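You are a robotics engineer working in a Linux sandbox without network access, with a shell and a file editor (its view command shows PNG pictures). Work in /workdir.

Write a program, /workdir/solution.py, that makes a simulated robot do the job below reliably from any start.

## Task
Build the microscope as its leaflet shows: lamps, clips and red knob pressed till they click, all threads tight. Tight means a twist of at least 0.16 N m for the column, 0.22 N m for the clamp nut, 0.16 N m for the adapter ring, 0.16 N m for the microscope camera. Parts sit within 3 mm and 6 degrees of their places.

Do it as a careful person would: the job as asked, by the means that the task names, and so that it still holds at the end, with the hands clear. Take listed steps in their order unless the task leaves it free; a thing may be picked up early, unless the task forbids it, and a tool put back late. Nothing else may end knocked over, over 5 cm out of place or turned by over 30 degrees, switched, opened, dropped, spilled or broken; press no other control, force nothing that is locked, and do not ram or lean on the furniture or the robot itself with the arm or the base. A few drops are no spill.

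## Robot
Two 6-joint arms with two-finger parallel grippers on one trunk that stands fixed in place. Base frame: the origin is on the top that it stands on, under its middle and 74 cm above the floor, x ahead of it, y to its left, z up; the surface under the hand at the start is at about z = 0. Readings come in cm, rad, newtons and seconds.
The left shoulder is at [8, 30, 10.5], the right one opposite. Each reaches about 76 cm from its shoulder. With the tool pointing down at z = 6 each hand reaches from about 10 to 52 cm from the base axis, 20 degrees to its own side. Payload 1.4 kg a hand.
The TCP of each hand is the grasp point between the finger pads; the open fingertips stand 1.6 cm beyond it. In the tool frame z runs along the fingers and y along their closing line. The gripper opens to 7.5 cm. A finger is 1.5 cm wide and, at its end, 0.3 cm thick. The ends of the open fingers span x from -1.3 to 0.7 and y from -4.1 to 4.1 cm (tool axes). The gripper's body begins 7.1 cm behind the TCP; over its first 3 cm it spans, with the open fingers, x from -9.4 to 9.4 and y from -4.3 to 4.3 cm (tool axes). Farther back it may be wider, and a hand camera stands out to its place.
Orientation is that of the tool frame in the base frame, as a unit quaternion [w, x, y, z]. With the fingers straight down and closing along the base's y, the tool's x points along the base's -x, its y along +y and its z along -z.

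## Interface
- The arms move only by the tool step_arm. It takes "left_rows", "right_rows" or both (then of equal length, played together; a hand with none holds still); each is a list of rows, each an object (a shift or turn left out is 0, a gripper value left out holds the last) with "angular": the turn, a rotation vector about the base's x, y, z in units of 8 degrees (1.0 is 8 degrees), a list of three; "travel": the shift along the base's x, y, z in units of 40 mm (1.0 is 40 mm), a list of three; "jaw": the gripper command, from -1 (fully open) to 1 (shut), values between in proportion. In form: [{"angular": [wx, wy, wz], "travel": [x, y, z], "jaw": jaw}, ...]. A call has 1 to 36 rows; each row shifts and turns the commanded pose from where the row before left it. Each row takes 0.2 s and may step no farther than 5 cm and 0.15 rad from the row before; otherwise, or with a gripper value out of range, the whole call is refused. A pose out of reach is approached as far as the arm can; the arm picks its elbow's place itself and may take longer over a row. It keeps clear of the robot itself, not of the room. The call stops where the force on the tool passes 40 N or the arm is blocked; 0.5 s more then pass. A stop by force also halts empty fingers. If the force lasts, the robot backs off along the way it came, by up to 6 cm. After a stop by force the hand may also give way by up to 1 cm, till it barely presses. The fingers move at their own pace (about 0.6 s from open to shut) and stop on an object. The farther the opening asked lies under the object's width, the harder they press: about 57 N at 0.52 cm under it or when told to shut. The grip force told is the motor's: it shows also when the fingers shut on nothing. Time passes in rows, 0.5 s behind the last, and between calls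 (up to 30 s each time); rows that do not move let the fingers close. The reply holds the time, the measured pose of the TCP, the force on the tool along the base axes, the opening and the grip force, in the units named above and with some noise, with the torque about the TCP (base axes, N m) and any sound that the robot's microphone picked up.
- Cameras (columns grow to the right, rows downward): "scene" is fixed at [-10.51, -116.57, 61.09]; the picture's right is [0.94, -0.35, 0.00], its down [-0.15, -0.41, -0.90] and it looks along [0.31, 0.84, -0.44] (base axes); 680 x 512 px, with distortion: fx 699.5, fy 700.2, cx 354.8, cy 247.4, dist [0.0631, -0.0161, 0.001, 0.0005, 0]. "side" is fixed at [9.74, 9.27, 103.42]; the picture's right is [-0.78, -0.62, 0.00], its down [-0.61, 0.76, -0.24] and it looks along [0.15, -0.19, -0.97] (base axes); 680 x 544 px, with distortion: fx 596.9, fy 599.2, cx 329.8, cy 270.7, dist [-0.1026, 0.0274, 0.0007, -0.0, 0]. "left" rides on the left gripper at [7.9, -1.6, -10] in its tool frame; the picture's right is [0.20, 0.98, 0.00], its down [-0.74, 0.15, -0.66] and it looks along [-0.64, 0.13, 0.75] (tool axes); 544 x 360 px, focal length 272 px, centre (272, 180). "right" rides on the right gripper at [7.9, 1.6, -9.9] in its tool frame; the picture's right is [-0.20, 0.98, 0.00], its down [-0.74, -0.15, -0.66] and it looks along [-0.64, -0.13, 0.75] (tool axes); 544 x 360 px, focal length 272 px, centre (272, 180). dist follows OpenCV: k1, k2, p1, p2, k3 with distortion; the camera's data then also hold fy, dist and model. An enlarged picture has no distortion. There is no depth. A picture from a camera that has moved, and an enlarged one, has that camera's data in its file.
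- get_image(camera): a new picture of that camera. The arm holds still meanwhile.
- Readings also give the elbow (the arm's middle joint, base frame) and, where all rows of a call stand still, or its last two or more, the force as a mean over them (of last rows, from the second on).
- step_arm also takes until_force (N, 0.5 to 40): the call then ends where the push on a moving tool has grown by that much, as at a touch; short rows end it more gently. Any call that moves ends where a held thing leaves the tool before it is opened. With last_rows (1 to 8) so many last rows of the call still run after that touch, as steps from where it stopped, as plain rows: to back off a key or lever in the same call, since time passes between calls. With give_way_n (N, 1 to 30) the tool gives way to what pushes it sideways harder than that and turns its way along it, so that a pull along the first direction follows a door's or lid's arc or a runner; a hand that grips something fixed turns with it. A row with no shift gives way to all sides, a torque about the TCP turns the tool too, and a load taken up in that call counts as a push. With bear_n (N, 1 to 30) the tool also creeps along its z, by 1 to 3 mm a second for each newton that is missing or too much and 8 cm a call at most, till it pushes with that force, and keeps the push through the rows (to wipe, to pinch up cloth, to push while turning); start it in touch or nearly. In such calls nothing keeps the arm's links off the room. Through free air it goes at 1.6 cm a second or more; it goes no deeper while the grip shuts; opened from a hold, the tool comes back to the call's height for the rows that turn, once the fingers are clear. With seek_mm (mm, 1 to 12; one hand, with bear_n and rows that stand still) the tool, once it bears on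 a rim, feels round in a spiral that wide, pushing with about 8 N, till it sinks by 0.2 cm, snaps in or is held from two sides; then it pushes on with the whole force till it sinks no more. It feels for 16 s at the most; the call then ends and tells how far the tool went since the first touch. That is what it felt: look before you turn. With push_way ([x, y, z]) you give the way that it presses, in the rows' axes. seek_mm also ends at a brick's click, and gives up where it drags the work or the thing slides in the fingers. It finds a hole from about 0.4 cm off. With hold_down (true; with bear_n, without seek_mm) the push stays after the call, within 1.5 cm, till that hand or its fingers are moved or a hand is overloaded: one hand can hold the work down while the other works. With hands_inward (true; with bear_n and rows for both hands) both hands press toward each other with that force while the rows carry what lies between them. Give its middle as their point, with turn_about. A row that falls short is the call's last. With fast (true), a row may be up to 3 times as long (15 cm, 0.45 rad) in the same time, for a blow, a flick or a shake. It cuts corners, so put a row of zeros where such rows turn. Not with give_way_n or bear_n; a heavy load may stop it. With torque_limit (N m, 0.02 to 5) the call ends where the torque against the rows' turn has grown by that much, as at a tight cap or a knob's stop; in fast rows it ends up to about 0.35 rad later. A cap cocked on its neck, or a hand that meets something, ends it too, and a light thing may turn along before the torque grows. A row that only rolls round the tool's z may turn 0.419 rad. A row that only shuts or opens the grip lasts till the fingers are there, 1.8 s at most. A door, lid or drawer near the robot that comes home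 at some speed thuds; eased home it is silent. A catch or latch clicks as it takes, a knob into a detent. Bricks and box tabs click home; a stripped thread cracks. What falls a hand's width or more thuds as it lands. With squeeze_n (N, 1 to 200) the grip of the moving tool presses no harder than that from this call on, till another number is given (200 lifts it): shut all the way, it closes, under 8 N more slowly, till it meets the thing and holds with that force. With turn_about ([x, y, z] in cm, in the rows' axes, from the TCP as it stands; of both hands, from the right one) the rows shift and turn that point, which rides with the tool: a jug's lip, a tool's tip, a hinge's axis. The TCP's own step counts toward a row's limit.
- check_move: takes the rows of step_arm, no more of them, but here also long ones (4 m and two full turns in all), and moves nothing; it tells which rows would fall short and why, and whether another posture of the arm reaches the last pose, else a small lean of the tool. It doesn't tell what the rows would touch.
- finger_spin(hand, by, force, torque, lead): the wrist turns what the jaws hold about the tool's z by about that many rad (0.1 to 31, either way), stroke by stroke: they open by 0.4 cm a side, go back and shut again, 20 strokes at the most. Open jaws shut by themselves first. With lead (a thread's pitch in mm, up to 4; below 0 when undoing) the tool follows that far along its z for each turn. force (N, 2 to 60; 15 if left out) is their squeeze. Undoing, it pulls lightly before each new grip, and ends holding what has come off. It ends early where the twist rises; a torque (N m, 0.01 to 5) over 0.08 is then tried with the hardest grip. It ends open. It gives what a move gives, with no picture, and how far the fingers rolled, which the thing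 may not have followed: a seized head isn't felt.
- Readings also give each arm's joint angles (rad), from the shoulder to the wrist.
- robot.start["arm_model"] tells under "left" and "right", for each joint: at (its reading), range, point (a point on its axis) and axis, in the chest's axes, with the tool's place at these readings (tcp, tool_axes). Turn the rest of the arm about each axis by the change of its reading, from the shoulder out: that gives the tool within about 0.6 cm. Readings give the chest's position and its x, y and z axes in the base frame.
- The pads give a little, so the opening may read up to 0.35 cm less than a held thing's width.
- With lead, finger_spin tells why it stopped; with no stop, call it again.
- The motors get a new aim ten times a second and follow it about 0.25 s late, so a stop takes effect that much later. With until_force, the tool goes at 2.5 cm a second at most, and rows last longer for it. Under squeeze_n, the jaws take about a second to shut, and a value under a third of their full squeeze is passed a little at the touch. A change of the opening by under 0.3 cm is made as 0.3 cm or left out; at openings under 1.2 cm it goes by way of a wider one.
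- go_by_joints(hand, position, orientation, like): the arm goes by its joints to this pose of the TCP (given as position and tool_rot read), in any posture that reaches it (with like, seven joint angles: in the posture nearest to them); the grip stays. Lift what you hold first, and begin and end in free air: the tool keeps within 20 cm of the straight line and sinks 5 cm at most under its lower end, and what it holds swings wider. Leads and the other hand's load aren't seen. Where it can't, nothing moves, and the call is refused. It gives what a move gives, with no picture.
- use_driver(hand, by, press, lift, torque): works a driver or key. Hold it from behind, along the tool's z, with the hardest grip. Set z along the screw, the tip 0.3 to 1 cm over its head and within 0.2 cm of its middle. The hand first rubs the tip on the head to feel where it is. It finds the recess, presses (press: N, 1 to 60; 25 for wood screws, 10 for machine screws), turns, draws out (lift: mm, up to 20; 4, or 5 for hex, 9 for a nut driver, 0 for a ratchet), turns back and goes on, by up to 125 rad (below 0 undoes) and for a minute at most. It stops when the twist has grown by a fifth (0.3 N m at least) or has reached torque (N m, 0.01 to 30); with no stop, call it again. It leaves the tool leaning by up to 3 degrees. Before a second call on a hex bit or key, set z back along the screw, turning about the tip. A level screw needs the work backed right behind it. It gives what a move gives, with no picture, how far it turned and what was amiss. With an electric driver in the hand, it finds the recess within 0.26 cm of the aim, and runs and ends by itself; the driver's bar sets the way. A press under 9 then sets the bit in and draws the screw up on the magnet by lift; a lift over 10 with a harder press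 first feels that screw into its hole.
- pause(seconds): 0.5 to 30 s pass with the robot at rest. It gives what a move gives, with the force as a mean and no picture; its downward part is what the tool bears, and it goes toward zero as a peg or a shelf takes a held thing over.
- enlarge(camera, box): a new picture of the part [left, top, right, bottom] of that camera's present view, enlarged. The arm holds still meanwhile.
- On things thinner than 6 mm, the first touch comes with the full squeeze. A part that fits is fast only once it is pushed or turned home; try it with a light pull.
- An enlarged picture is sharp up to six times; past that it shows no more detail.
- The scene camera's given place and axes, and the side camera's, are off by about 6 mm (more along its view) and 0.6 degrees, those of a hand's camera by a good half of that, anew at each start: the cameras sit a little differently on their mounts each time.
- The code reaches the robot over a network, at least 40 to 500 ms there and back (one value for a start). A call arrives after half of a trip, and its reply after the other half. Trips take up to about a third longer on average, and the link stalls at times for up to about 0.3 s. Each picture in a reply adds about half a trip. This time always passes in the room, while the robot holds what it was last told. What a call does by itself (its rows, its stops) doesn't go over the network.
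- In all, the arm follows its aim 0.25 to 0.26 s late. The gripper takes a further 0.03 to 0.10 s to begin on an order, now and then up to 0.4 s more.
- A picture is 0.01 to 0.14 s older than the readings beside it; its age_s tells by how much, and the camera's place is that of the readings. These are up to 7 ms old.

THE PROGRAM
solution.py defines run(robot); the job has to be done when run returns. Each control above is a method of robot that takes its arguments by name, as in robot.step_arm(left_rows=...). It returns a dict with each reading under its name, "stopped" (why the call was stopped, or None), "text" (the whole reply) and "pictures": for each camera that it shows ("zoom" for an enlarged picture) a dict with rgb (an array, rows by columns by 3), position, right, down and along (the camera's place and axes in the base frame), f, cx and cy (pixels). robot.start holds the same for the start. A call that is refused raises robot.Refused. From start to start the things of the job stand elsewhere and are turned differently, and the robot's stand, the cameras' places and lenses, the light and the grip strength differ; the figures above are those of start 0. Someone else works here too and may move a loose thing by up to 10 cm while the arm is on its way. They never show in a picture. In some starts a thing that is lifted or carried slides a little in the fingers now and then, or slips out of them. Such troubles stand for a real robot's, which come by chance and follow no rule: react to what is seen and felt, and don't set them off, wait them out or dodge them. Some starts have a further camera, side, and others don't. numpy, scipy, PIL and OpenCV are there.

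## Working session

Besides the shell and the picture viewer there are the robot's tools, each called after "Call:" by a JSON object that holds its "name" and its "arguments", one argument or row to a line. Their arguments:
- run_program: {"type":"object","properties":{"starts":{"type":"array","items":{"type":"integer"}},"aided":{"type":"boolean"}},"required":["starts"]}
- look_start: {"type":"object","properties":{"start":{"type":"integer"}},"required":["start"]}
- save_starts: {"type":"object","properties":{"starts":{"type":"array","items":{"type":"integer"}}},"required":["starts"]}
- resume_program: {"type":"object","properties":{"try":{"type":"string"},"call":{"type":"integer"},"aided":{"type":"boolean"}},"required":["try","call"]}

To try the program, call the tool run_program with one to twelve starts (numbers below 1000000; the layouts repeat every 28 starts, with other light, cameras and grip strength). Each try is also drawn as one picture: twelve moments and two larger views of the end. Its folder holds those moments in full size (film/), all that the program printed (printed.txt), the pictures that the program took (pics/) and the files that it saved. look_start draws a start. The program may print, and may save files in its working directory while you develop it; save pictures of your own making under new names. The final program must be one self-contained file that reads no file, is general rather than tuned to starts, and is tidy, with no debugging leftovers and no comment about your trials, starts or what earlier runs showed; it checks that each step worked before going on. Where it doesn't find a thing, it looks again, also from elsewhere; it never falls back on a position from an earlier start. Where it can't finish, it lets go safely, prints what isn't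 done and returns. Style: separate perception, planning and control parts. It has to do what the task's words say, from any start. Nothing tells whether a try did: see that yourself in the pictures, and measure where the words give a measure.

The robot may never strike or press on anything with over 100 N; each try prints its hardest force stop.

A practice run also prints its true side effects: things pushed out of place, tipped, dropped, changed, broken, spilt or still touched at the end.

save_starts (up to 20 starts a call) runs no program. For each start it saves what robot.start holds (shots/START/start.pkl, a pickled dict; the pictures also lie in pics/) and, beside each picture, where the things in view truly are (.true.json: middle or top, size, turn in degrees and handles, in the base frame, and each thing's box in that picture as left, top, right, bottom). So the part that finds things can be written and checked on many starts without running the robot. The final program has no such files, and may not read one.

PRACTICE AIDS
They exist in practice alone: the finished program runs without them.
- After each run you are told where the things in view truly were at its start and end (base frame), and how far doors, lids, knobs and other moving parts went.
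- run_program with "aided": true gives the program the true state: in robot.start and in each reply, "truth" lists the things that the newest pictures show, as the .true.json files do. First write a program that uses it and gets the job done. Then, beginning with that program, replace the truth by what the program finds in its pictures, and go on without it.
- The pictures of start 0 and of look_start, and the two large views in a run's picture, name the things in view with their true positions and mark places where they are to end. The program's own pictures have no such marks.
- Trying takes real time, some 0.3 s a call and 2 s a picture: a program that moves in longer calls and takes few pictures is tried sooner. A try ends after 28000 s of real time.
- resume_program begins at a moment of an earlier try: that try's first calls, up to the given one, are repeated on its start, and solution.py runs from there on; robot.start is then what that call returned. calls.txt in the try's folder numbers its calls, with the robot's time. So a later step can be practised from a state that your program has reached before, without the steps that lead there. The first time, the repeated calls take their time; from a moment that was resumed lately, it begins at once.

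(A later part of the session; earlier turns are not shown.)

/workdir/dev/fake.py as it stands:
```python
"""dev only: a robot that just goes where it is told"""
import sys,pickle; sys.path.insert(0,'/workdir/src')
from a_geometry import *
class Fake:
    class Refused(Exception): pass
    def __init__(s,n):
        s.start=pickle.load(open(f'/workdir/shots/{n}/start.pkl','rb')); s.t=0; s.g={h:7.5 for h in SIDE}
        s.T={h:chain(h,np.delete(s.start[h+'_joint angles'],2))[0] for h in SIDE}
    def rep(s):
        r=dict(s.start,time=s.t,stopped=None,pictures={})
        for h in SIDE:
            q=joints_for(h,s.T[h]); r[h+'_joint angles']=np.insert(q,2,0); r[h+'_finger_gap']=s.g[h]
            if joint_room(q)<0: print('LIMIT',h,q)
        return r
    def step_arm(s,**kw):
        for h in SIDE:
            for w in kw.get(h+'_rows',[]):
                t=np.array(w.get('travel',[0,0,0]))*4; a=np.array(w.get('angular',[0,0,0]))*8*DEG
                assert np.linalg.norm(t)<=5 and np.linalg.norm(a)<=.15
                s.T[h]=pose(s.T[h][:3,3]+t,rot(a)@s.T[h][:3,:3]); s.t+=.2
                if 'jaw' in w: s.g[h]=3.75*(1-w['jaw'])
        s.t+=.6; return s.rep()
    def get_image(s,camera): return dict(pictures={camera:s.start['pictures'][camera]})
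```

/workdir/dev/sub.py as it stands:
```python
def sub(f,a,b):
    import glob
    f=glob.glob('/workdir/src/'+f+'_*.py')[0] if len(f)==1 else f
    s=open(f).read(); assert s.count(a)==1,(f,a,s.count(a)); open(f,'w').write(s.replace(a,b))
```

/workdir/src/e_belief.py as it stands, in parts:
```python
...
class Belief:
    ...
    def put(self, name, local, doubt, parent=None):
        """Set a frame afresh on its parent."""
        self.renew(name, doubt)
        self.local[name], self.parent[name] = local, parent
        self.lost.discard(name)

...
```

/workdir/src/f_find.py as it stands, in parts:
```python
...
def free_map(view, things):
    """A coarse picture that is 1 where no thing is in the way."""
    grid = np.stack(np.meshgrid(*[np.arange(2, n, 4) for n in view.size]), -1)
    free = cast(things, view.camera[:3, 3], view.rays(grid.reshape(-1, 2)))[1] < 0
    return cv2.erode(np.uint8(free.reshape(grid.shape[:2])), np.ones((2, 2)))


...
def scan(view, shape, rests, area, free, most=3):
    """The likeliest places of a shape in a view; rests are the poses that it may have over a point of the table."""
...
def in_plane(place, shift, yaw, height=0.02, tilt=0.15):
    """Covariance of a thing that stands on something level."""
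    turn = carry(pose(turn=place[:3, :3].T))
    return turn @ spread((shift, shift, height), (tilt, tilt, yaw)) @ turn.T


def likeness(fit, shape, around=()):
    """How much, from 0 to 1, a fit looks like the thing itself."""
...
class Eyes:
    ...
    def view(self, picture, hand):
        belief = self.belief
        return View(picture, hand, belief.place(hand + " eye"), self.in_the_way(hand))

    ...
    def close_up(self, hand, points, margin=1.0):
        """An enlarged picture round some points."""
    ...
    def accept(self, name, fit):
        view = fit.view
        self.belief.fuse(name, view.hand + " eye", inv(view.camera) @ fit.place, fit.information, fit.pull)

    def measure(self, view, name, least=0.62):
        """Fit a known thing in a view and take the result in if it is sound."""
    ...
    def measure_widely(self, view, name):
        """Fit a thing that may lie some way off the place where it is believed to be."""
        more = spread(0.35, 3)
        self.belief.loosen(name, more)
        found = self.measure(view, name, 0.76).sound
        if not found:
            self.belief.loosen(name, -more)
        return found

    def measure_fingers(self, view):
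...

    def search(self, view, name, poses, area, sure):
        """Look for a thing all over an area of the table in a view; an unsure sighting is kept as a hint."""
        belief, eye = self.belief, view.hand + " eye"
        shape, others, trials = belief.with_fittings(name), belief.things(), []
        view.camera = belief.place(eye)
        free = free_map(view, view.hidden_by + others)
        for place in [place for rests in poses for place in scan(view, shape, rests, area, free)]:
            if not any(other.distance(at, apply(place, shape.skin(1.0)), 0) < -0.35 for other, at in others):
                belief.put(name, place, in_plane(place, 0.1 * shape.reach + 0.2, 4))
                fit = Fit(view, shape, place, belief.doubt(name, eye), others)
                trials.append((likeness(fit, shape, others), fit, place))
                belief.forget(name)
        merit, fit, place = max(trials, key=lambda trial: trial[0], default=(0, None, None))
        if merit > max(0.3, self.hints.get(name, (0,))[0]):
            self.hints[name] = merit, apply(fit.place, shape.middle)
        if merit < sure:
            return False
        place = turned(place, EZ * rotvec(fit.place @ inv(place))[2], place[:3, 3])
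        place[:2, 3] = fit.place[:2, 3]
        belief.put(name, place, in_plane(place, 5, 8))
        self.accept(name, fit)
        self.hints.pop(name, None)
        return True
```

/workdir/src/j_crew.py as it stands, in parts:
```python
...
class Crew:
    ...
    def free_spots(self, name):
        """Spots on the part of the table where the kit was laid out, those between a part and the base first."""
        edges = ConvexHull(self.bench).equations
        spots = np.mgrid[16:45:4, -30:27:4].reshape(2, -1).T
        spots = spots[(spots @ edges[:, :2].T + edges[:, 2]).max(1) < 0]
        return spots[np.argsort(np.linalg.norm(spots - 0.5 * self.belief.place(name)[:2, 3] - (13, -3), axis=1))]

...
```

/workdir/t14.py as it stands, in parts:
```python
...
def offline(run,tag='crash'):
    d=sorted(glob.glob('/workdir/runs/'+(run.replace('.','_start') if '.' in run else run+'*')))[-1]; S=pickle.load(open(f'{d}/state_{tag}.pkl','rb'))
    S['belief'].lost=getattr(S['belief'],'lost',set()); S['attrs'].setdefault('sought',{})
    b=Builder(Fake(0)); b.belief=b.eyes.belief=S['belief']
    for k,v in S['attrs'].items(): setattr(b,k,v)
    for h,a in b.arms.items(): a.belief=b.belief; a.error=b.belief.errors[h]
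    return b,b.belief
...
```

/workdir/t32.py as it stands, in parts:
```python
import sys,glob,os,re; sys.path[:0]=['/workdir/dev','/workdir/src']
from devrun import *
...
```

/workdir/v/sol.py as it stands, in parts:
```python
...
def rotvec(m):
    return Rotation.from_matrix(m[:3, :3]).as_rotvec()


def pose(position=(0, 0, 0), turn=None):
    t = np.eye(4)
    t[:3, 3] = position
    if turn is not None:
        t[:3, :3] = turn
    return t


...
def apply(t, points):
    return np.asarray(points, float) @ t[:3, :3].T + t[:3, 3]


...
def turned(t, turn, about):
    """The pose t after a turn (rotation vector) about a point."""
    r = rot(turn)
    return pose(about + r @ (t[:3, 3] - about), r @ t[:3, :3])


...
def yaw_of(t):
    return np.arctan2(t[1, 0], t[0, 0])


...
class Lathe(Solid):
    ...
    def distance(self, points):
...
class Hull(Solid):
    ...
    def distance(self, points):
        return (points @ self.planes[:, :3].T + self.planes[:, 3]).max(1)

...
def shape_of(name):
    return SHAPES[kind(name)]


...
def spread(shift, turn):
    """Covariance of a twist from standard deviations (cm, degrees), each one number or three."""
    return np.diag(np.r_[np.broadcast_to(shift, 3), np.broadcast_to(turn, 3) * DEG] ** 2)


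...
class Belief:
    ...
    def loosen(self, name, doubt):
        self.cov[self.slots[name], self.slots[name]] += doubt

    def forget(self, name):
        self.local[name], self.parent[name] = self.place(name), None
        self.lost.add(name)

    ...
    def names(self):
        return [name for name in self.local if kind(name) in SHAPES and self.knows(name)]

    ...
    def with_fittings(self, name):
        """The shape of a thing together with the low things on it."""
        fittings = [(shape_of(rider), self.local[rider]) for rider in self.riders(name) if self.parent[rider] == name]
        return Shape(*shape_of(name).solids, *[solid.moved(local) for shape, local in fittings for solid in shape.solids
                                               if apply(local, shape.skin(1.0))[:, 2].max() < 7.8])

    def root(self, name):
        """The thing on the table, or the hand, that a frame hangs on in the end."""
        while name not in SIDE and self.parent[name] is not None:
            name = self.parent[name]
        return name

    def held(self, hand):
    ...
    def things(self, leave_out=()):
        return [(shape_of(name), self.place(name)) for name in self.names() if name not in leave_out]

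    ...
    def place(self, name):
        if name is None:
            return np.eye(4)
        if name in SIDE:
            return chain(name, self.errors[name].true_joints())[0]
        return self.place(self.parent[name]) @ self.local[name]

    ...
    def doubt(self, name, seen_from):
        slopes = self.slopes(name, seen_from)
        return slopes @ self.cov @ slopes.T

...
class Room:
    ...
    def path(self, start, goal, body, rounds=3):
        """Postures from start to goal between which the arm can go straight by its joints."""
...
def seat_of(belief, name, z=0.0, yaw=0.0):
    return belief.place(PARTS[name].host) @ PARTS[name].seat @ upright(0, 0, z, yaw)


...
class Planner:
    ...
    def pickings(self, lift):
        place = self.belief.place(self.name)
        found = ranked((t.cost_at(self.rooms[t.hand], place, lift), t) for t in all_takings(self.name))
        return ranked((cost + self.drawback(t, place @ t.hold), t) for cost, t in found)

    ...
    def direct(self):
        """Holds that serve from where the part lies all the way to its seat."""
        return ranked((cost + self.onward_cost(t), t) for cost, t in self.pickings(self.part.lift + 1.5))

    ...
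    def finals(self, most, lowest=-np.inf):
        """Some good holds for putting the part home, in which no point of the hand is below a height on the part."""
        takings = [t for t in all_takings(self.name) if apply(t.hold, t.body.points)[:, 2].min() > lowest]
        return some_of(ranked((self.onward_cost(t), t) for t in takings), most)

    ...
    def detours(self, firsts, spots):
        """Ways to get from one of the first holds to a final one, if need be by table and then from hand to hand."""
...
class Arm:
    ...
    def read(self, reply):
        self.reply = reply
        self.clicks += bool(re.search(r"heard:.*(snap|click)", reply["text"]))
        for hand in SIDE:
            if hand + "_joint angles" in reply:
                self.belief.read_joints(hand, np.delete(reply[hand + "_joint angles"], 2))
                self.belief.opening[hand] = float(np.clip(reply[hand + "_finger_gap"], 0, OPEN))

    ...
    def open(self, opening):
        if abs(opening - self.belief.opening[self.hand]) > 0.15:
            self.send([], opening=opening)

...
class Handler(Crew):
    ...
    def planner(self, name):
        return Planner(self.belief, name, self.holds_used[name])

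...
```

```bash
cd /workdir; cat > t34.py <<'E'
from t14 import *
for run,tag in (('045.10','trouble957'),('045.8','focus arm')):
    b,B=offline(run,tag); n='screen bracket'; p=b.planner(n); t=time.time()
    print(run,seat_of(B,n)[:3,3],yaw_of(seat_of(B,n))/DEG,'lies',B.place(n)[:3,3],yaw_of(B.place(n))/DEG)
    pk=p.pickings(1.5); print(len(pk),'pickings',len(p.direct()),'direct',[(t.hand[0],round(t.lean/DEG),round(t.heading/DEG),round(c,1)) for c,t in p.direct()[:8]])
    F=p.finals(2000); print(len(F),'finals',[(t.hand[0],round(t.lean/DEG),round(t.heading/DEG),round(c,1)) for c,t in F[:30]])
    print('table finals',len(p.finals(90,0.13)),'detours',len(p.detours(pk,b.free_spots(n))),'spots',len(b.free_spots(n)),time.time()-t)
    print(sorted({(t.hand[0],round(t.lean/DEG)) for c,t in F}))
E
python t34.py
```

```text
045.10 [43.98 -8.69 19.16] -98.4988398085126 lies [45.16 21.09 -0.13] -83.43819392731018
0 pickings 0 direct []
28 finals [('l', 84, 12, np.float64(0.4)), ('l', 84, 24, np.float64(0.4)), ('l', 84, 0, np.float64(0.4)), ('l', 77, 24, np.float64(0.4)), ('l', 77, 12, np.float64(0.4)), ('l', 77, 0, np.float64(0.5)), ('l', 70, 0, np.float64(0.5)), ('l', 70, 24, np.float64(0.5)), ('l', 70, 12, np.float64(0.5)), ('r', 70, 168, np.float64(0.5)), ('l', 63, 24, np.float64(0.5)), ('l', 63, 12, np.float64(0.5)), ('r', 63, 156, np.float64(0.5)), ('r', 63, 168, np.float64(0.5)), ('l', 56, 36, np.float64(0.6)), ('r', 56, 156, np.float64(0.6)), ('l', 56, 24, np.float64(0.6)), ('r', 56, 168, np.float64(0.6)), ('r', 49, 168, np.float64(0.6)), ('r', 35, 144, np.float64(0.6)), ('r', 42, 156, np.float64(0.6)), ('r', 49, 144, np.float64(0.6)), ('r', 42, 144, np.float64(0.6)), ('r', 49, 156, np.float64(0.6)), ('r', 42, 168, np.float64(0.6)), ('l', 84, 348, np.float64(0.7)), ('r',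 35, 156, np.float64(0.7)), ('l', 49, 36, np.float64(0.9))]
table finals 5 detours 0 spots 90 3.5516817569732666
[('l', 49), ('l', 56), ('l', 63), ('l', 70), ('l', 77), ('l', 84), ('r', 35), ('r', 42), ('r', 49), ('r', 56), ('r', 63), ('r', 70)]
045.8 [44.66 -8.61 19.2 ] -100.30079620399452 lies [42.61 22.34 -0.07] -81.64801660562686
42 pickings 0 direct []
27 finals [('l', 84, 12, np.float64(0.4)), ('l', 84, 24, np.float64(0.4)), ('l', 84, 0, np.float64(0.4)), ('l', 77, 24, np.float64(0.4)), ('l', 77, 12, np.float64(0.4)), ('l', 77, 0, np.float64(0.4)), ('l', 70, 12, np.float64(0.5)), ('r', 70, 168, np.float64(0.5)), ('l', 70, 24, np.float64(0.5)), ('l', 63, 24, np.float64(0.5)), ('r', 63, 156, np.float64(0.5)), ('l', 63, 12, np.float64(0.5)), ('r', 63, 168, np.float64(0.5)), ('l', 56, 36, np.float64(0.6)), ('r', 56, 156, np.float64(0.6)), ('r', 56, 168, np.float64(0.6)), ('l', 56, 24, np.float64(0.6)), ('r', 42, 156, np.float64(0.6)), ('r', 35, 144, np.float64(0.6)), ('r', 49, 144, np.float64(0.6)), ('r', 49, 168, np.float64(0.6)), ('r', 42, 144, np.float64(0.6)), ('r', 49, 156, np.float64(0.6)), ('r', 42, 168, np.float64(0.6)), ('r', 35, 156, np.float64(0.7)), ('l', 70, 0, np.float64(0.8)), ('l', 84, 348, np.float64(0.9))]
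table finals 5 detours 25 spots 87 3.716033935546875
[('l', 56), ('l', 63), ('l', 70), ('l', 77), ('l', 84), ('r', 35), ('r', 42), ('r', 49), ('r', 56), ('r', 63), ('r', 70)]
```

```bash
cd /workdir; cp -r src dev/src_045; python - <<'E'
import sys; sys.path[:0]=['/workdir/dev']
from sub import sub
s=open('src/f_find.py').read()
a=s.index('    def search(self'); 
sub('f',s[a:],'''    def sightings(self, view, name, shape, poses, area):
        """The places in an area of the table where a view may show a thing, as (likeness, fit), the likeliest first."""
        belief, eye, others, found = self.belief, view.hand + " eye", self.belief.things(), []
        view.camera = belief.place(eye)
        free = free_map(view, view.hidden_by + others)
        for side, rests in enumerate(poses):
            for place in scan(view, shape, rests, area, free):
                if all(shape_of(other).reach < shape.reach for other in belief.clashing(shape, place)):
                    belief.put(name, place, in_plane(place, 0.1 * shape.reach + 0.2, 4))
                    fit = Fit(view, shape, place, belief.doubt(name, eye), others)
                    fit.rest, fit.doubt, fit.odds = place, belief.doubt(name, eye), 0.85 if side else 1.0
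                    found.append((fit.odds * likeness(fit, shape, others), fit))
                    belief.forget(name)
        return sorted(found, key=lambda sighting: -sighting[0])

    def search(self, view, name, poses, area, sure):
        """Look for a thing in a view, and closer at what is likeliest; an unsure sighting is kept as a hint."""
        belief, shape = self.belief, self.belief.with_fittings(name)
        for merit, first in self.sightings(view, name, shape, poses, area)[:1]:
            if merit < 0.3:
                break
            others = belief.things(belief.clashing(shape, first.place))
            close = self.close_up(view.hand, apply(first.place, shape.skin(1.0)), 1.5)
            fit = Fit(close, shape, first.place, first.doubt / 10, others)
            log("sighting", name, close.n, merit, first.odds * likeness(fit, shape, others), fit.share, fit.place[:2, 3])
            merit = first.odds * likeness(fit, shape, others)
            if merit > sure:
                place = turned(first.rest, EZ * rotvec(fit.place @ inv(first.rest))[2], first.rest[:3, 3])
                belief.put(name, pose((*fit.place[:2, 3], place[2, 3]), place[:3, :3]), in_plane(place, 5, 8))
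                self.accept(name, fit)
                self.hints.pop(name, None)
                return True
            if merit > max(0.3, self.hints.get(name, (0,))[0]):
                self.hints[name] = merit, apply(fit.place, shape.middle)
        return False
''')
sub('f','''        more = spread(0.35, 3)
        self.belief.loosen(name, more)
        found = self.measure(view, name, 0.76).sound
        if not found:
            self.belief.loosen(name, -more)
        return found
''','''        arms = [link for link in self.belief.lineage(name) if link in ARMS and self.belief.parent[link] == "base"]
        slack = [(name, spread((0.07, 0.07, 0.25) if arms else 0.35, 3))] + [(arm, spread(0, (0, 0, 4))) for arm in arms]
        for link, more in slack:
            self.belief.loosen(link, more)
        found = self.measure(view, name, 0.7).sound
        for link, more in () if found else slack:
            self.belief.loosen(link, -more)
        return found
''')
sub('e','''    def root(self, name):
        """The thing on the table, or the hand, that a frame hangs on in the end."""
        while name not in SIDE and self.parent[name] is not None:
            name = self.parent[name]
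        return name
''','''    def lineage(self, name):
        """A frame and all that it hangs on, down to a thing on the table or a hand."""
        return [name] if name in SIDE or self.parent[name] is None else [name, *self.lineage(self.parent[name])]

    def root(self, name):
        return self.lineage(name)[-1]

    def clashing(self, shape, place):
        """The known things that a shape would run into."""
        skin = apply(place, shape.skin(1.0))
        return [name for name in self.names() if shape_of(name).distance(self.place(name), skin, 0) < -0.25]
''')
E
grep -n "seen" src/*.py
```

```text
src/b_solids.py:233:def share_seen(eye, points, things):
src/c_kit.py:5:# seen from the front of the microscope x points right and y away.
src/d_sight.py:72:        seen = (length[0] > depth - 0.06 - 2 * scale) & ~covered.any(0)
src/d_sight.py:82:        keep = np.flatnonzero(seen & steady & plain)
src/e_belief.py:150:    def slopes(self, name, seen_from):
src/e_belief.py:152:        return carry(inv(self.place(name))) @ (self.world_slopes(name) - self.world_slopes(seen_from))
src/e_belief.py:154:    def doubt(self, name, seen_from):
src/e_belief.py:155:        slopes = self.slopes(name, seen_from)
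src/e_belief.py:179:    def fuse(self, name, seen_from, relative, information, pull=np.zeros(6)):
src/e_belief.py:183:            slopes = self.slopes(name, seen_from)
src/e_belief.py:184:            miss = untwist(inv(self.place(name)) @ self.place(seen_from) @ relative) + slopes @ total
src/f_find.py:121:    shown = view.inside(view.project(skin)).mean() * share_seen(view.camera[:3, 3], skin, [*around, *view.hidden_by])
src/f_find.py:130:        self.robot, self.belief, self.hints, self.seen = robot, belief, {}, set()
src/f_find.py:176:            self.seen.add(self.belief.root(name))
src/g_plan.py:222:            hidden = 1 - share_seen(apply(chain(hand, q)[0], mount[:3, 3]), np.array(points), things)
src/h_grasp.py:242:        """The cost of taking a part unseen, or much as in an attempt that did not come off."""
src/j_crew.py:53:        unseen = [rider for name in self.sought for rider in (name, *belief.riders(name)) if belief.parent[rider] != "tray"]
src/j_crew.py:54:        floor = max([min(belief.place(name)[2, 3] * (name not in self.sought), 23) + min(height_of(name), 9.7) for name in unseen], default=0)
src/j_crew.py:191:        """Whether a thing is about where it should be, as seen by a hand's camera that is brought to look."""
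src/j_crew.py:203:        return inside.mean() * share_seen(eye, points, things)
src/k_job.py:76:        seen = self.inspect(arm.hand, name, points_of(name, belief.place(name)))
src/k_job.py:77:        if not seen and not self.confirm(name, OTHER[arm.hand]):
src/k_job.py:108:        seen = self.inspect(arm.hand, name, points_of(name, self.belief.place(name)))
src/k_job.py:109:        log("in hand", seen, untwist(load.planned.hold @ self.belief.local[name]) * SHOW, "force", arm.force)
src/k_job.py:171:        seen, self.eyes.seen = [], set()
src/k_job.py:177:            seen.append(self.inspect(hand, name, points))
src/k_job.py:178:            log("remeasured", hand, int(seen[-1]), load.miss() * SHOW)
src/k_job.py:179:        if not any(seen):
src/k_job.py:181:        if not hands and "base" not in self.eyes.seen and not self.confirm("base", OTHER[load.hand]):
src/m_build.py:67:        """Take a part to be on its seat, turned as it was last seen."""
```

```bash
cd /workdir && wc -l src/*.py && cat src/HEAD.txt && cat src/a_geometry.py src/b_solids.py
```

```text
   190 src/a_geometry.py
   236 src/b_solids.py
   197 src/c_kit.py
   187 src/d_sight.py
   190 src/e_belief.py
   238 src/f_find.py
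   223 src/g_plan.py
   420 src/h_grasp.py
   168 src/i_control.py
   215 src/j_crew.py
   351 src/k_job.py
   180 src/l_screw.py
   209 src/m_build.py
  3004 total
"""Builds the microscope kit with two arms and the cameras on their hands.

Perception fits models of the parts to the edges in the pictures and keeps the places of all things, together with the
errors of the arms' readings, in one Kalman filter.  Planning picks holds, viewpoints and free paths from that belief.
Control leads the soft arms along them.  The job puts the parts home in the leaflet's order, checks each by sight,
sound or twist, and looks and tries again where a step has not come off."""
import re
from contextlib import suppress
from copy import copy
from functools import lru_cache
from itertools import cycle, product

import cv2
import numpy as np
from scipy.spatial import ConvexHull, cKDTree
from scipy.spatial.transform import Rotation

# =====================================================================================
# Geometry.  Lengths in cm, angles in rad; a pose is a 4 x 4 matrix.
# =====================================================================================

EX, EY, EZ = np.eye(3)
DEG = np.pi / 180


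def unit(v):
    v = np.asarray(v, float)
    return v / (np.linalg.norm(v, axis=-1, keepdims=True) + 1e-12)


def rot(v):
    """Rotation matrix of a rotation vector."""
    return cv2.Rodrigues(np.asarray(v, float).reshape(3, 1))[0]


def rotvec(m):
    return Rotation.from_matrix(m[:3, :3]).as_rotvec()


def pose(position=(0, 0, 0), turn=None):
    t = np.eye(4)
    t[:3, 3] = position
    if turn is not None:
        t[:3, :3] = turn
    return t


def upright(x, y, z=0.0, yaw=0.0):
    return pose((x, y, z), rot(EZ * yaw))


def inv(t):
    return pose(-t[:3, :3].T @ t[:3, 3], t[:3, :3].T)


def apply(t, points):
    return np.asarray(points, float) @ t[:3, :3].T + t[:3, 3]


def shifted(t, by):
    return pose(t[:3, 3] + by, t[:3, :3])


def turned(t, turn, about):
    """The pose t after a turn (rotation vector) about a point."""
    r = rot(turn)
    return pose(about + r @ (t[:3, 3] - about), r @ t[:3, :3])


def twist(x):
    """The pose of a small shift x[:3] and turn x[3:]."""
    return pose(x[:3], rot(x[3:]))


def untwist(t):
    return np.r_[t[:3, 3], rotvec(t)]


def carry(t):
    """The 6 x 6 matrix that takes a twist out of the frame t."""
    r, (x, y, z) = t[:3, :3], t[:3, 3]
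    return np.block([[r, np.array([[0, -z, y], [z, 0, -x], [-y, x, 0]]) @ r], [np.zeros((3, 3)), r]])


def frame_along(a, b):
    """A frame at a whose z points to b."""
    z = unit(np.subtract(b, a))
    x = unit(np.cross(EY if abs(z[1]) < 0.9 else EX, z))
    return pose(a, np.array([x, np.cross(z, x), z]).T)


def blend(a, b, s):
    return pose(a[:3, 3] + s * (b[:3, 3] - a[:3, 3]),
                rot(s * rotvec(b[:3, :3] @ a[:3, :3].T)) @ a[:3, :3])


def gap(a, b):
    """Distance and angle between two poses."""
    return np.linalg.norm(a[:3, 3] - b[:3, 3]), np.linalg.norm(rotvec(a[:3, :3] @ b[:3, :3].T))


def yaw_of(t):
    return np.arctan2(t[1, 0], t[0, 0])


def tilt_of(t):
    return np.arccos(np.clip(t[2, 2], -1, 1))


def wrap(a, period=2 * np.pi):
    return (a + period / 2) % period - period / 2


def tool_turn(heading, lean=0.0, roll=0.0):
    """Tool axes with the fingers down, leaning toward the heading, the camera on the near side."""
    return rot(EZ * heading) @ rot(EY * (np.pi - lean)) @ rot(EZ * roll)


# =====================================================================================
# Arm kinematics.  Joints: base, shoulder, elbow, wrist pitch, wrist yaw, wrist roll.
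# =====================================================================================

SIDE = {"left": 1.0, "right": -1.0}
OTHER = {"left": "right", "right": "left"}
JOINT_LOW = np.array([-2.583, -1.536, 0.035, -1.536, 0.035, -2.059])
JOINT_HIGH = np.array([3.019, 2.059, 3.054, 1.536, 3.107, 2.059])
SHOULDER_OUT, SHOULDER_UP, UPPER_ARM, WRIST_LINK = 2.0, 10.5, 26.4, 7.4
FOREARM, FOREARM_BEND = np.hypot(24.5, 6.0), np.arctan2(6.0, 24.5)
TCP_FROM_WRIST = np.array([4.4, 0.0, 16.63])


def arm_foot(hand):
    return np.array([6.0, 30.0 * SIDE[hand], 0.0])


def chain(hand, q):
    """Tool pose, and a point on each joint's axis and the axis itself."""
    s = -SIDE[hand]
    plane = rot(EZ * s * q[0])
    out, across = plane[:, 0], plane[:, 1]

    def along(angle):
        return out * np.sin(angle) + EZ * np.cos(angle)

    shoulder = arm_foot(hand) + SHOULDER_OUT * out + SHOULDER_UP * EZ
    elbow = shoulder + UPPER_ARM * along(q[1])
    wrist = elbow + FOREARM * along(q[1] + q[2] - FOREARM_BEND)
    pitch = q[1] + q[2] + q[3]
    knuckle = wrist + WRIST_LINK * along(pitch)
    r5 = plane @ rot(EY * pitch) @ rot(EX * s * (q[4] - np.pi / 2))
    r6 = r5 @ rot(EZ * s * q[5])
    points = np.array([arm_foot(hand), shoulder, elbow, wrist, knuckle, knuckle])
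    axes = np.array([s * EZ, across, across, across, s * r5[:, 0], s * r5[:, 2]])
    return pose(knuckle + r6 @ TCP_FROM_WRIST, r6), points, axes


def joints_for(hand, tool):
    """Joint angles for a tool pose, or None where the arm is too short."""
    s = -SIDE[hand]
    r = tool[:3, :3]
    knuckle = tool[:3, 3] - r @ TCP_FROM_WRIST - arm_foot(hand)
    heading = np.arctan2(knuckle[1], knuckle[0])
    m = rot(-EZ * heading) @ r
    pitch = np.arctan2(m[0, 2], m[2, 2]) % (2 * np.pi)
    swing = -np.arcsin(np.clip(m[1, 2], -1, 1))
    roll = np.arctan2(m[1, 0], m[1, 1])
    out = np.hypot(knuckle[0], knuckle[1]) - SHOULDER_OUT - WRIST_LINK * np.sin(pitch)
    up = knuckle[2] - SHOULDER_UP - WRIST_LINK * np.cos(pitch)
    c = (out * out + up * up - UPPER_ARM ** 2 - FOREARM ** 2) / (2 * UPPER_ARM * FOREARM)
    if abs(c) >= 1:
        return None
    bend = np.arccos(c)
    shoulder = np.arctan2(out, up) - np.arctan2(FOREARM * np.sin(bend), UPPER_ARM + FOREARM * c)
    elbow = bend + FOREARM_BEND
    return np.array([s * heading, shoulder, elbow, pitch - shoulder - elbow, np.pi / 2 + s * swing, s * roll])


def joint_room(q):
    """How far the joints are from their ends, and the elbow from being all but straight."""
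    return -1.0 if q is None else min((q - JOINT_LOW).min(), (JOINT_HIGH - q).min(), q[2] - FOREARM_BEND - 0.33)


def gravity_torques(hand, q):
    """The torque (N m) that the arm's weight puts on each joint."""
    tool, points, axes = chain(hand, q)
    middles = np.array([(points[1] + points[2]) / 2, (points[2] + points[3]) / 2, points[3], points[4],
                        points[4] + 5 * tool[:3, 2]])
    weights = np.array([1.2, 1.0, 0.45, 0.4, 0.6])[:, None] * 0.0981
    return np.array([axes[j] @ np.cross((weights * (middles - points[j]))[max(j - 1, 0):].sum(0), -EZ)
                     for j in range(6)])


def weight_torques(hand, q):
    """The torque (N m) on each joint from a weight of one newton at the TCP."""
    tool, points, axes = chain(hand, q)
    return (axes * np.cross(tool[:3, 3] - points, -EZ)).sum(1) / 100
from a_geometry import *

# =====================================================================================
# Solids: what parts and hands are made of.  Each can be hit by rays, tells its
# distance from points, and lists the edges that an eye at some place would see.
# =====================================================================================

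BLACK, SLATE, WHITE, STEEL = (58, 58, 58), (78, 80, 84), (222, 217, 203), (178, 180, 178)
SOOT, PEWTER = (16, 16, 16), (122, 124, 122)
RED, BLUE, BRASS, WOOD = (205, 70, 55), (50, 120, 200), (200, 160, 50), (178, 152, 122)


class Solid:
    def moved(self, place):
        twin = copy(self)
        twin.frame, twin.middle = place @ self.frame, apply(place, self.middle)
        return twin


class Lathe(Solid):
    """A turned solid.  Its profile (r, z) runs outward, up and inward again."""

    def __init__(self, profile, colour, at=(0, 0, 0), turn=None, paint=None):
        self.frame = pose(at, turn)
        self.profile = p = np.array(profile, float)
        self.start, self.step = p[:-1], np.diff(p, axis=0)
        self.normal = unit(self.step[:, ::-1] * (1, -1))
        self.colour = np.array([(paint or {}).get(i, colour) for i in range(len(p) - 1)], float)
        low, high = p[:, 1].min(), p[:, 1].max()
        self.middle = apply(self.frame, (0, 0, (low + high) / 2))
        self.reach = np.hypot(p[:, 0].max(), (high - low) / 2)

    def hit(self, eye, rays):
        """Length along each ray to the surface, and the normal and colour there."""
        r0, z0 = self.start.T[:, :, None]
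        dr, dz = self.step.T[:, :, None]
        dz = np.where(np.abs(dz) < 1e-3, 1e-3, dz)
        slope = dr / dz
        level = r0 + slope * (eye[2] - z0)
        a = rays[:, 0] ** 2 + rays[:, 1] ** 2 - (slope * rays[:, 2]) ** 2
        b = rays[:, :2] @ eye[:2] - level * slope * rays[:, 2]
        c = eye[0] ** 2 + eye[1] ** 2 - level ** 2
        with np.errstate(invalid="ignore", divide="ignore"):
            root = np.sqrt(b * b - a * c)
            t = np.stack([(-b - root) / a, (-b + root) / a])
            s = (eye[2] + t * rays[:, 2] - z0) / dz
            t = np.where((s >= 0) & (s <= 1) & (t > 0), t, np.inf).min(0)
        face, t = t.argmin(0), t.min(0)
        outward = unit((eye + np.where(np.isfinite(t), t, 0)[:, None] * rays)[:, :2])
        return t, np.c_[outward * self.normal[face, :1], self.normal[face, 1]], self.colour[face]

    def distance(self, points):
        p = np.c_[np.hypot(points[:, 0], points[:, 1]), points[:, 2]][:, None] - self.start
        s = np.clip((p * self.step).sum(2) / (self.step ** 2).sum(1), 0, 1)
        d = np.linalg.norm(p - s[..., None] * self.step, axis=2).min(1)
        with np.errstate(invalid="ignore", divide="ignore"):
            s = p[..., 1] / self.step[:, 1]
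            crossings = ((p[..., 1] > 0) != (p[..., 1] > self.step[:, 1])) & (s * self.step[:, 0] > p[..., 0])
        return np.where(crossings.sum(1) % 2 == 1, -d, d)

    def edges(self, eye, spacing):
        """Points on rims and outlines, and the edges' directions there."""
        points, tangents = [], []
        for r, z in np.unique(self.profile[self.profile[:, 0] > 0.05], axis=0):
            count = int(np.clip(2 * np.pi * r / spacing, 8, 400))
            a = (np.arange(count) + 0.5) * 2 * np.pi / count
            points.append(np.c_[r * np.cos(a), r * np.sin(a), np.full(count, z)])
            tangents.append(np.c_[-np.sin(a), np.cos(a), np.zeros(count)])
        away, bearing = np.hypot(eye[0], eye[1]), np.arctan2(eye[1], eye[0])
        for (r, z), (dr, dz), (nr, nz) in zip(self.start, self.step, self.normal):
            c = (r - nz / nr * (eye[2] - z)) / (away + 1e-9) if nr > 0.2 else 2.0
            count = int(round(np.hypot(dr, dz) / spacing))
            if abs(c) < 1 and count:
                s = (np.arange(count) + 0.5) / count
                for a in (bearing - np.arccos(c), bearing + np.arccos(c)):
                    out = np.array([np.cos(a), np.sin(a), 0])
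                    points.append(np.outer(r + s * dr, out) + np.outer(z + s * dz, EZ))
                    tangents.append(np.tile(unit(dr * out + dz * EZ), (count, 1)))
        return np.vstack(points), np.vstack(tangents)

    def skin(self, spacing):
        """Points all over the surface."""
        points = []
        for start, step in zip(self.start, self.step):
            for s in np.linspace(0, 1, 2 + int(np.hypot(*step) / spacing)):
                r, z = start + s * step
                a = np.linspace(0, 2 * np.pi, 1 + int(np.ceil(2 * np.pi * r / spacing)), endpoint=False)
                points.append(np.c_[r * np.cos(a), r * np.sin(a), np.full(len(a), z)])
        return np.vstack(points)


class Hull(Solid):
    """A convex solid with flat faces."""

    def __init__(self, corners, colour):
        self.frame = np.eye(4)
        self.corners = corners = np.array(corners, float)
        hull = ConvexHull(corners)
        self.triangles = corners[hull.simplices]
        self.planes = np.unique(hull.equations.round(6), axis=0)
        self.colour = np.array(colour, float)
        self.middle = (corners.min(0) + corners.max(0)) / 2
        self.reach = np.linalg.norm(corners - self.middle, axis=1).max()
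        normals = hull.equations[:, :3]
        self.lines = [(*corners[np.delete(hull.simplices[i], k)], normals[i], normals[j])
                      for i, beside in enumerate(hull.neighbors) for k, j in enumerate(beside)
                      if j > i and normals[i] @ normals[j] < 0.99999]

    def hit(self, eye, rays):
        slope = self.planes[:, :3] @ rays.T
        t = -(self.planes @ np.r_[eye, 1])[:, None] / np.where(np.abs(slope) < 1e-12, 1e-12, slope)
        enter = np.where(slope <= -1e-12, t, -np.inf)
        face, enter, leave = enter.argmax(0), enter.max(0), np.where(slope > -1e-12, t, np.inf).min(0)
        return (np.where((enter < leave) & (enter > 0), enter, np.inf), self.planes[face, :3],
                np.tile(self.colour, (len(rays), 1)))

    def distance(self, points):
        return (points @ self.planes[:, :3].T + self.planes[:, 3]).max(1)

    def edges(self, eye, spacing):
        points, tangents = [np.zeros((0, 3))], [np.zeros((0, 3))]
        for a, b, first, second in self.lines:
            facing = int(first @ (eye - a) > 0) + int(second @ (eye - a) > 0)
            count = int(np.linalg.norm(b - a) / spacing + 0.7)
            if count and (facing == 1 or facing == 2 and first @ second < 0.8):
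                points.append(a + np.outer((np.arange(count) + 0.5) / count, b - a))
                tangents.append(np.tile(unit(b - a), (count, 1)))
        return np.vstack(points), np.vstack(tangents)

    def skin(self, spacing):
        points = []
        for a, b, c in self.triangles:
            n = 1 + int(max(np.linalg.norm(b - a), np.linalg.norm(c - a), np.linalg.norm(c - b)) / spacing * 1.5)
            points += [a + (b - a) * i / n + (c - a) * j / n for i in range(n + 1) for j in range(n + 1 - i)]
        points = np.array(points)
        first = np.unique(np.round(points / spacing), axis=0, return_index=True)[1]
        return np.vstack([self.corners, points[first]])


def box(x, y, z, colour):
    return Hull([(a, b, c) for a in x for b in y for c in z], colour)


def slab(x, y, z, corner, colour, bevel=0.0):
    """A box with rounded upright edges."""
    arc = np.linspace(0, np.pi / 2, 5)
    levels = [(z[0], corner), (z[1] - bevel, corner), (z[1], corner - bevel)][:3 if bevel else 2]
    return Hull([(a + sa * (r * np.cos(t) - corner), b + sb * (r * np.sin(t) - corner), c)
                 for a, sa in zip(x, (-1, 1)) for b, sb in zip(y, (-1, 1)) for t in arc for c, r in levels], colour)


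def pebble(half, z, corner, colour):
    """A square box that is rounded all over."""
    arc, inner = np.linspace(0, np.pi / 2, 4), np.array([half, half, (z[1] - z[0]) / 2]) - corner
    ball = corner * np.array([(np.cos(a) * np.cos(b), np.sin(a) * np.cos(b), np.sin(b)) for a in arc for b in arc])
    return Hull(np.vstack([(inner + ball) * signs + EZ * np.mean(z) for signs in product((-1, 1), repeat=3)]), colour)


def rod(radius, z, colour, at=(0, 0), bevel=0.0):
    top = [(radius, z[1] - bevel), (radius - bevel, z[1])] if bevel else [(radius, z[1])]
    return Lathe([(0, z[0]), (radius, z[0]), *top, (0, z[1])], colour, (*at, 0))


def tube(bore, radius, z, colour, at=(0, 0), bevel=0.0):
    top = [(bore + bevel, z[1]), (bore, z[1] - bevel)] if bevel else [(bore, z[1])]
    return Lathe([(bore, z[0]), (radius, z[0]), (radius, z[1]), *top, (bore, z[0])], colour, (*at, 0))


def wire(a, b, radius, colour):
    length, frame = np.linalg.norm(np.subtract(b, a)), frame_along(a, b)
    return Lathe([(0, 0), (radius, 0), (radius, length), (0, length)], colour, a, frame[:3, :3])


class Shape:
    """Solids that move together."""

    def __init__(self, *solids):
        self.solids = solids
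        middles = np.array([s.middle for s in solids])
        reaches = np.array([s.reach for s in solids])[:, None]
        self.middle = ((middles - reaches).min(0) + (middles + reaches).max(0)) / 2
        self.reach = (np.linalg.norm(middles - self.middle, axis=1) + reaches[:, 0]).max()
        self.skins = {}

    def skin(self, spacing=0.5):
        if spacing not in self.skins:
            points = np.vstack([apply(s.frame, s.skin(spacing)) for s in self.solids])
            self.skins[spacing] = points[np.unique(np.round(points / spacing * 2), axis=0, return_index=True)[1]]
        return self.skins[spacing]

    def distance(self, place, points, limit):
        """Least distance from the points; anything beyond the limit is told as the limit."""
        points = points[np.linalg.norm(points - apply(place, self.middle), axis=1) < self.reach + limit]
        points, least = apply(inv(place), points), limit
        for solid in self.solids if len(points) else ():
            near = points[np.linalg.norm(points - solid.middle, axis=1) < solid.reach + least]
            if len(near):
                least = min(least, solid.distance(apply(inv(solid.frame), near)).min())
        return least

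    def edges(self, place, eye, spacing):
        points, tangents = [], []
        for solid in self.solids:
            p, t = solid.edges(apply(inv(place @ solid.frame), eye), spacing)
            points.append(apply(solid.frame, p))
            tangents.append(t @ solid.frame[:3, :3].T)
        return np.vstack(points), np.vstack(tangents)


def cast(things, eye, rays):
    """Follow unit rays into (shape, place) pairs: length, index of the thing hit (or -1), lit colour."""
    length, which, colour = np.full(len(rays), np.inf), np.full(len(rays), -1), np.zeros((len(rays), 3))

    def toward(middle, reach, among):
        offset = middle - eye
        slack = offset @ offset - reach * reach
        return among if slack <= 0 else among[rays[among] @ offset > np.sqrt(slack)]

    for index, (shape, place) in enumerate(things):
        bundle = toward(apply(place, shape.middle), shape.reach, np.arange(len(rays)))
        for solid in shape.solids if len(bundle) else ():
            some = toward(apply(place, solid.middle), solid.reach, bundle)
            if len(some):
                frame = place @ solid.frame
                t, normal, paint = solid.hit(apply(inv(frame), eye), rays[some] @ frame[:3, :3])
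                nearer = t < length[some]
                light = 0.62 + 0.38 * (normal[nearer] @ frame[2, :3])
                some = some[nearer]
                length[some], which[some], colour[some] = t[nearer], index, paint[nearer] * light[:, None]
    return length, which, colour


def share_seen(eye, points, things):
    """The part of some points that no thing hides from an eye."""
    depth = np.linalg.norm(points - eye, axis=1)
    return (cast(things, eye, (points - eye) / depth[:, None])[0] > depth - 0.3).mean()
```

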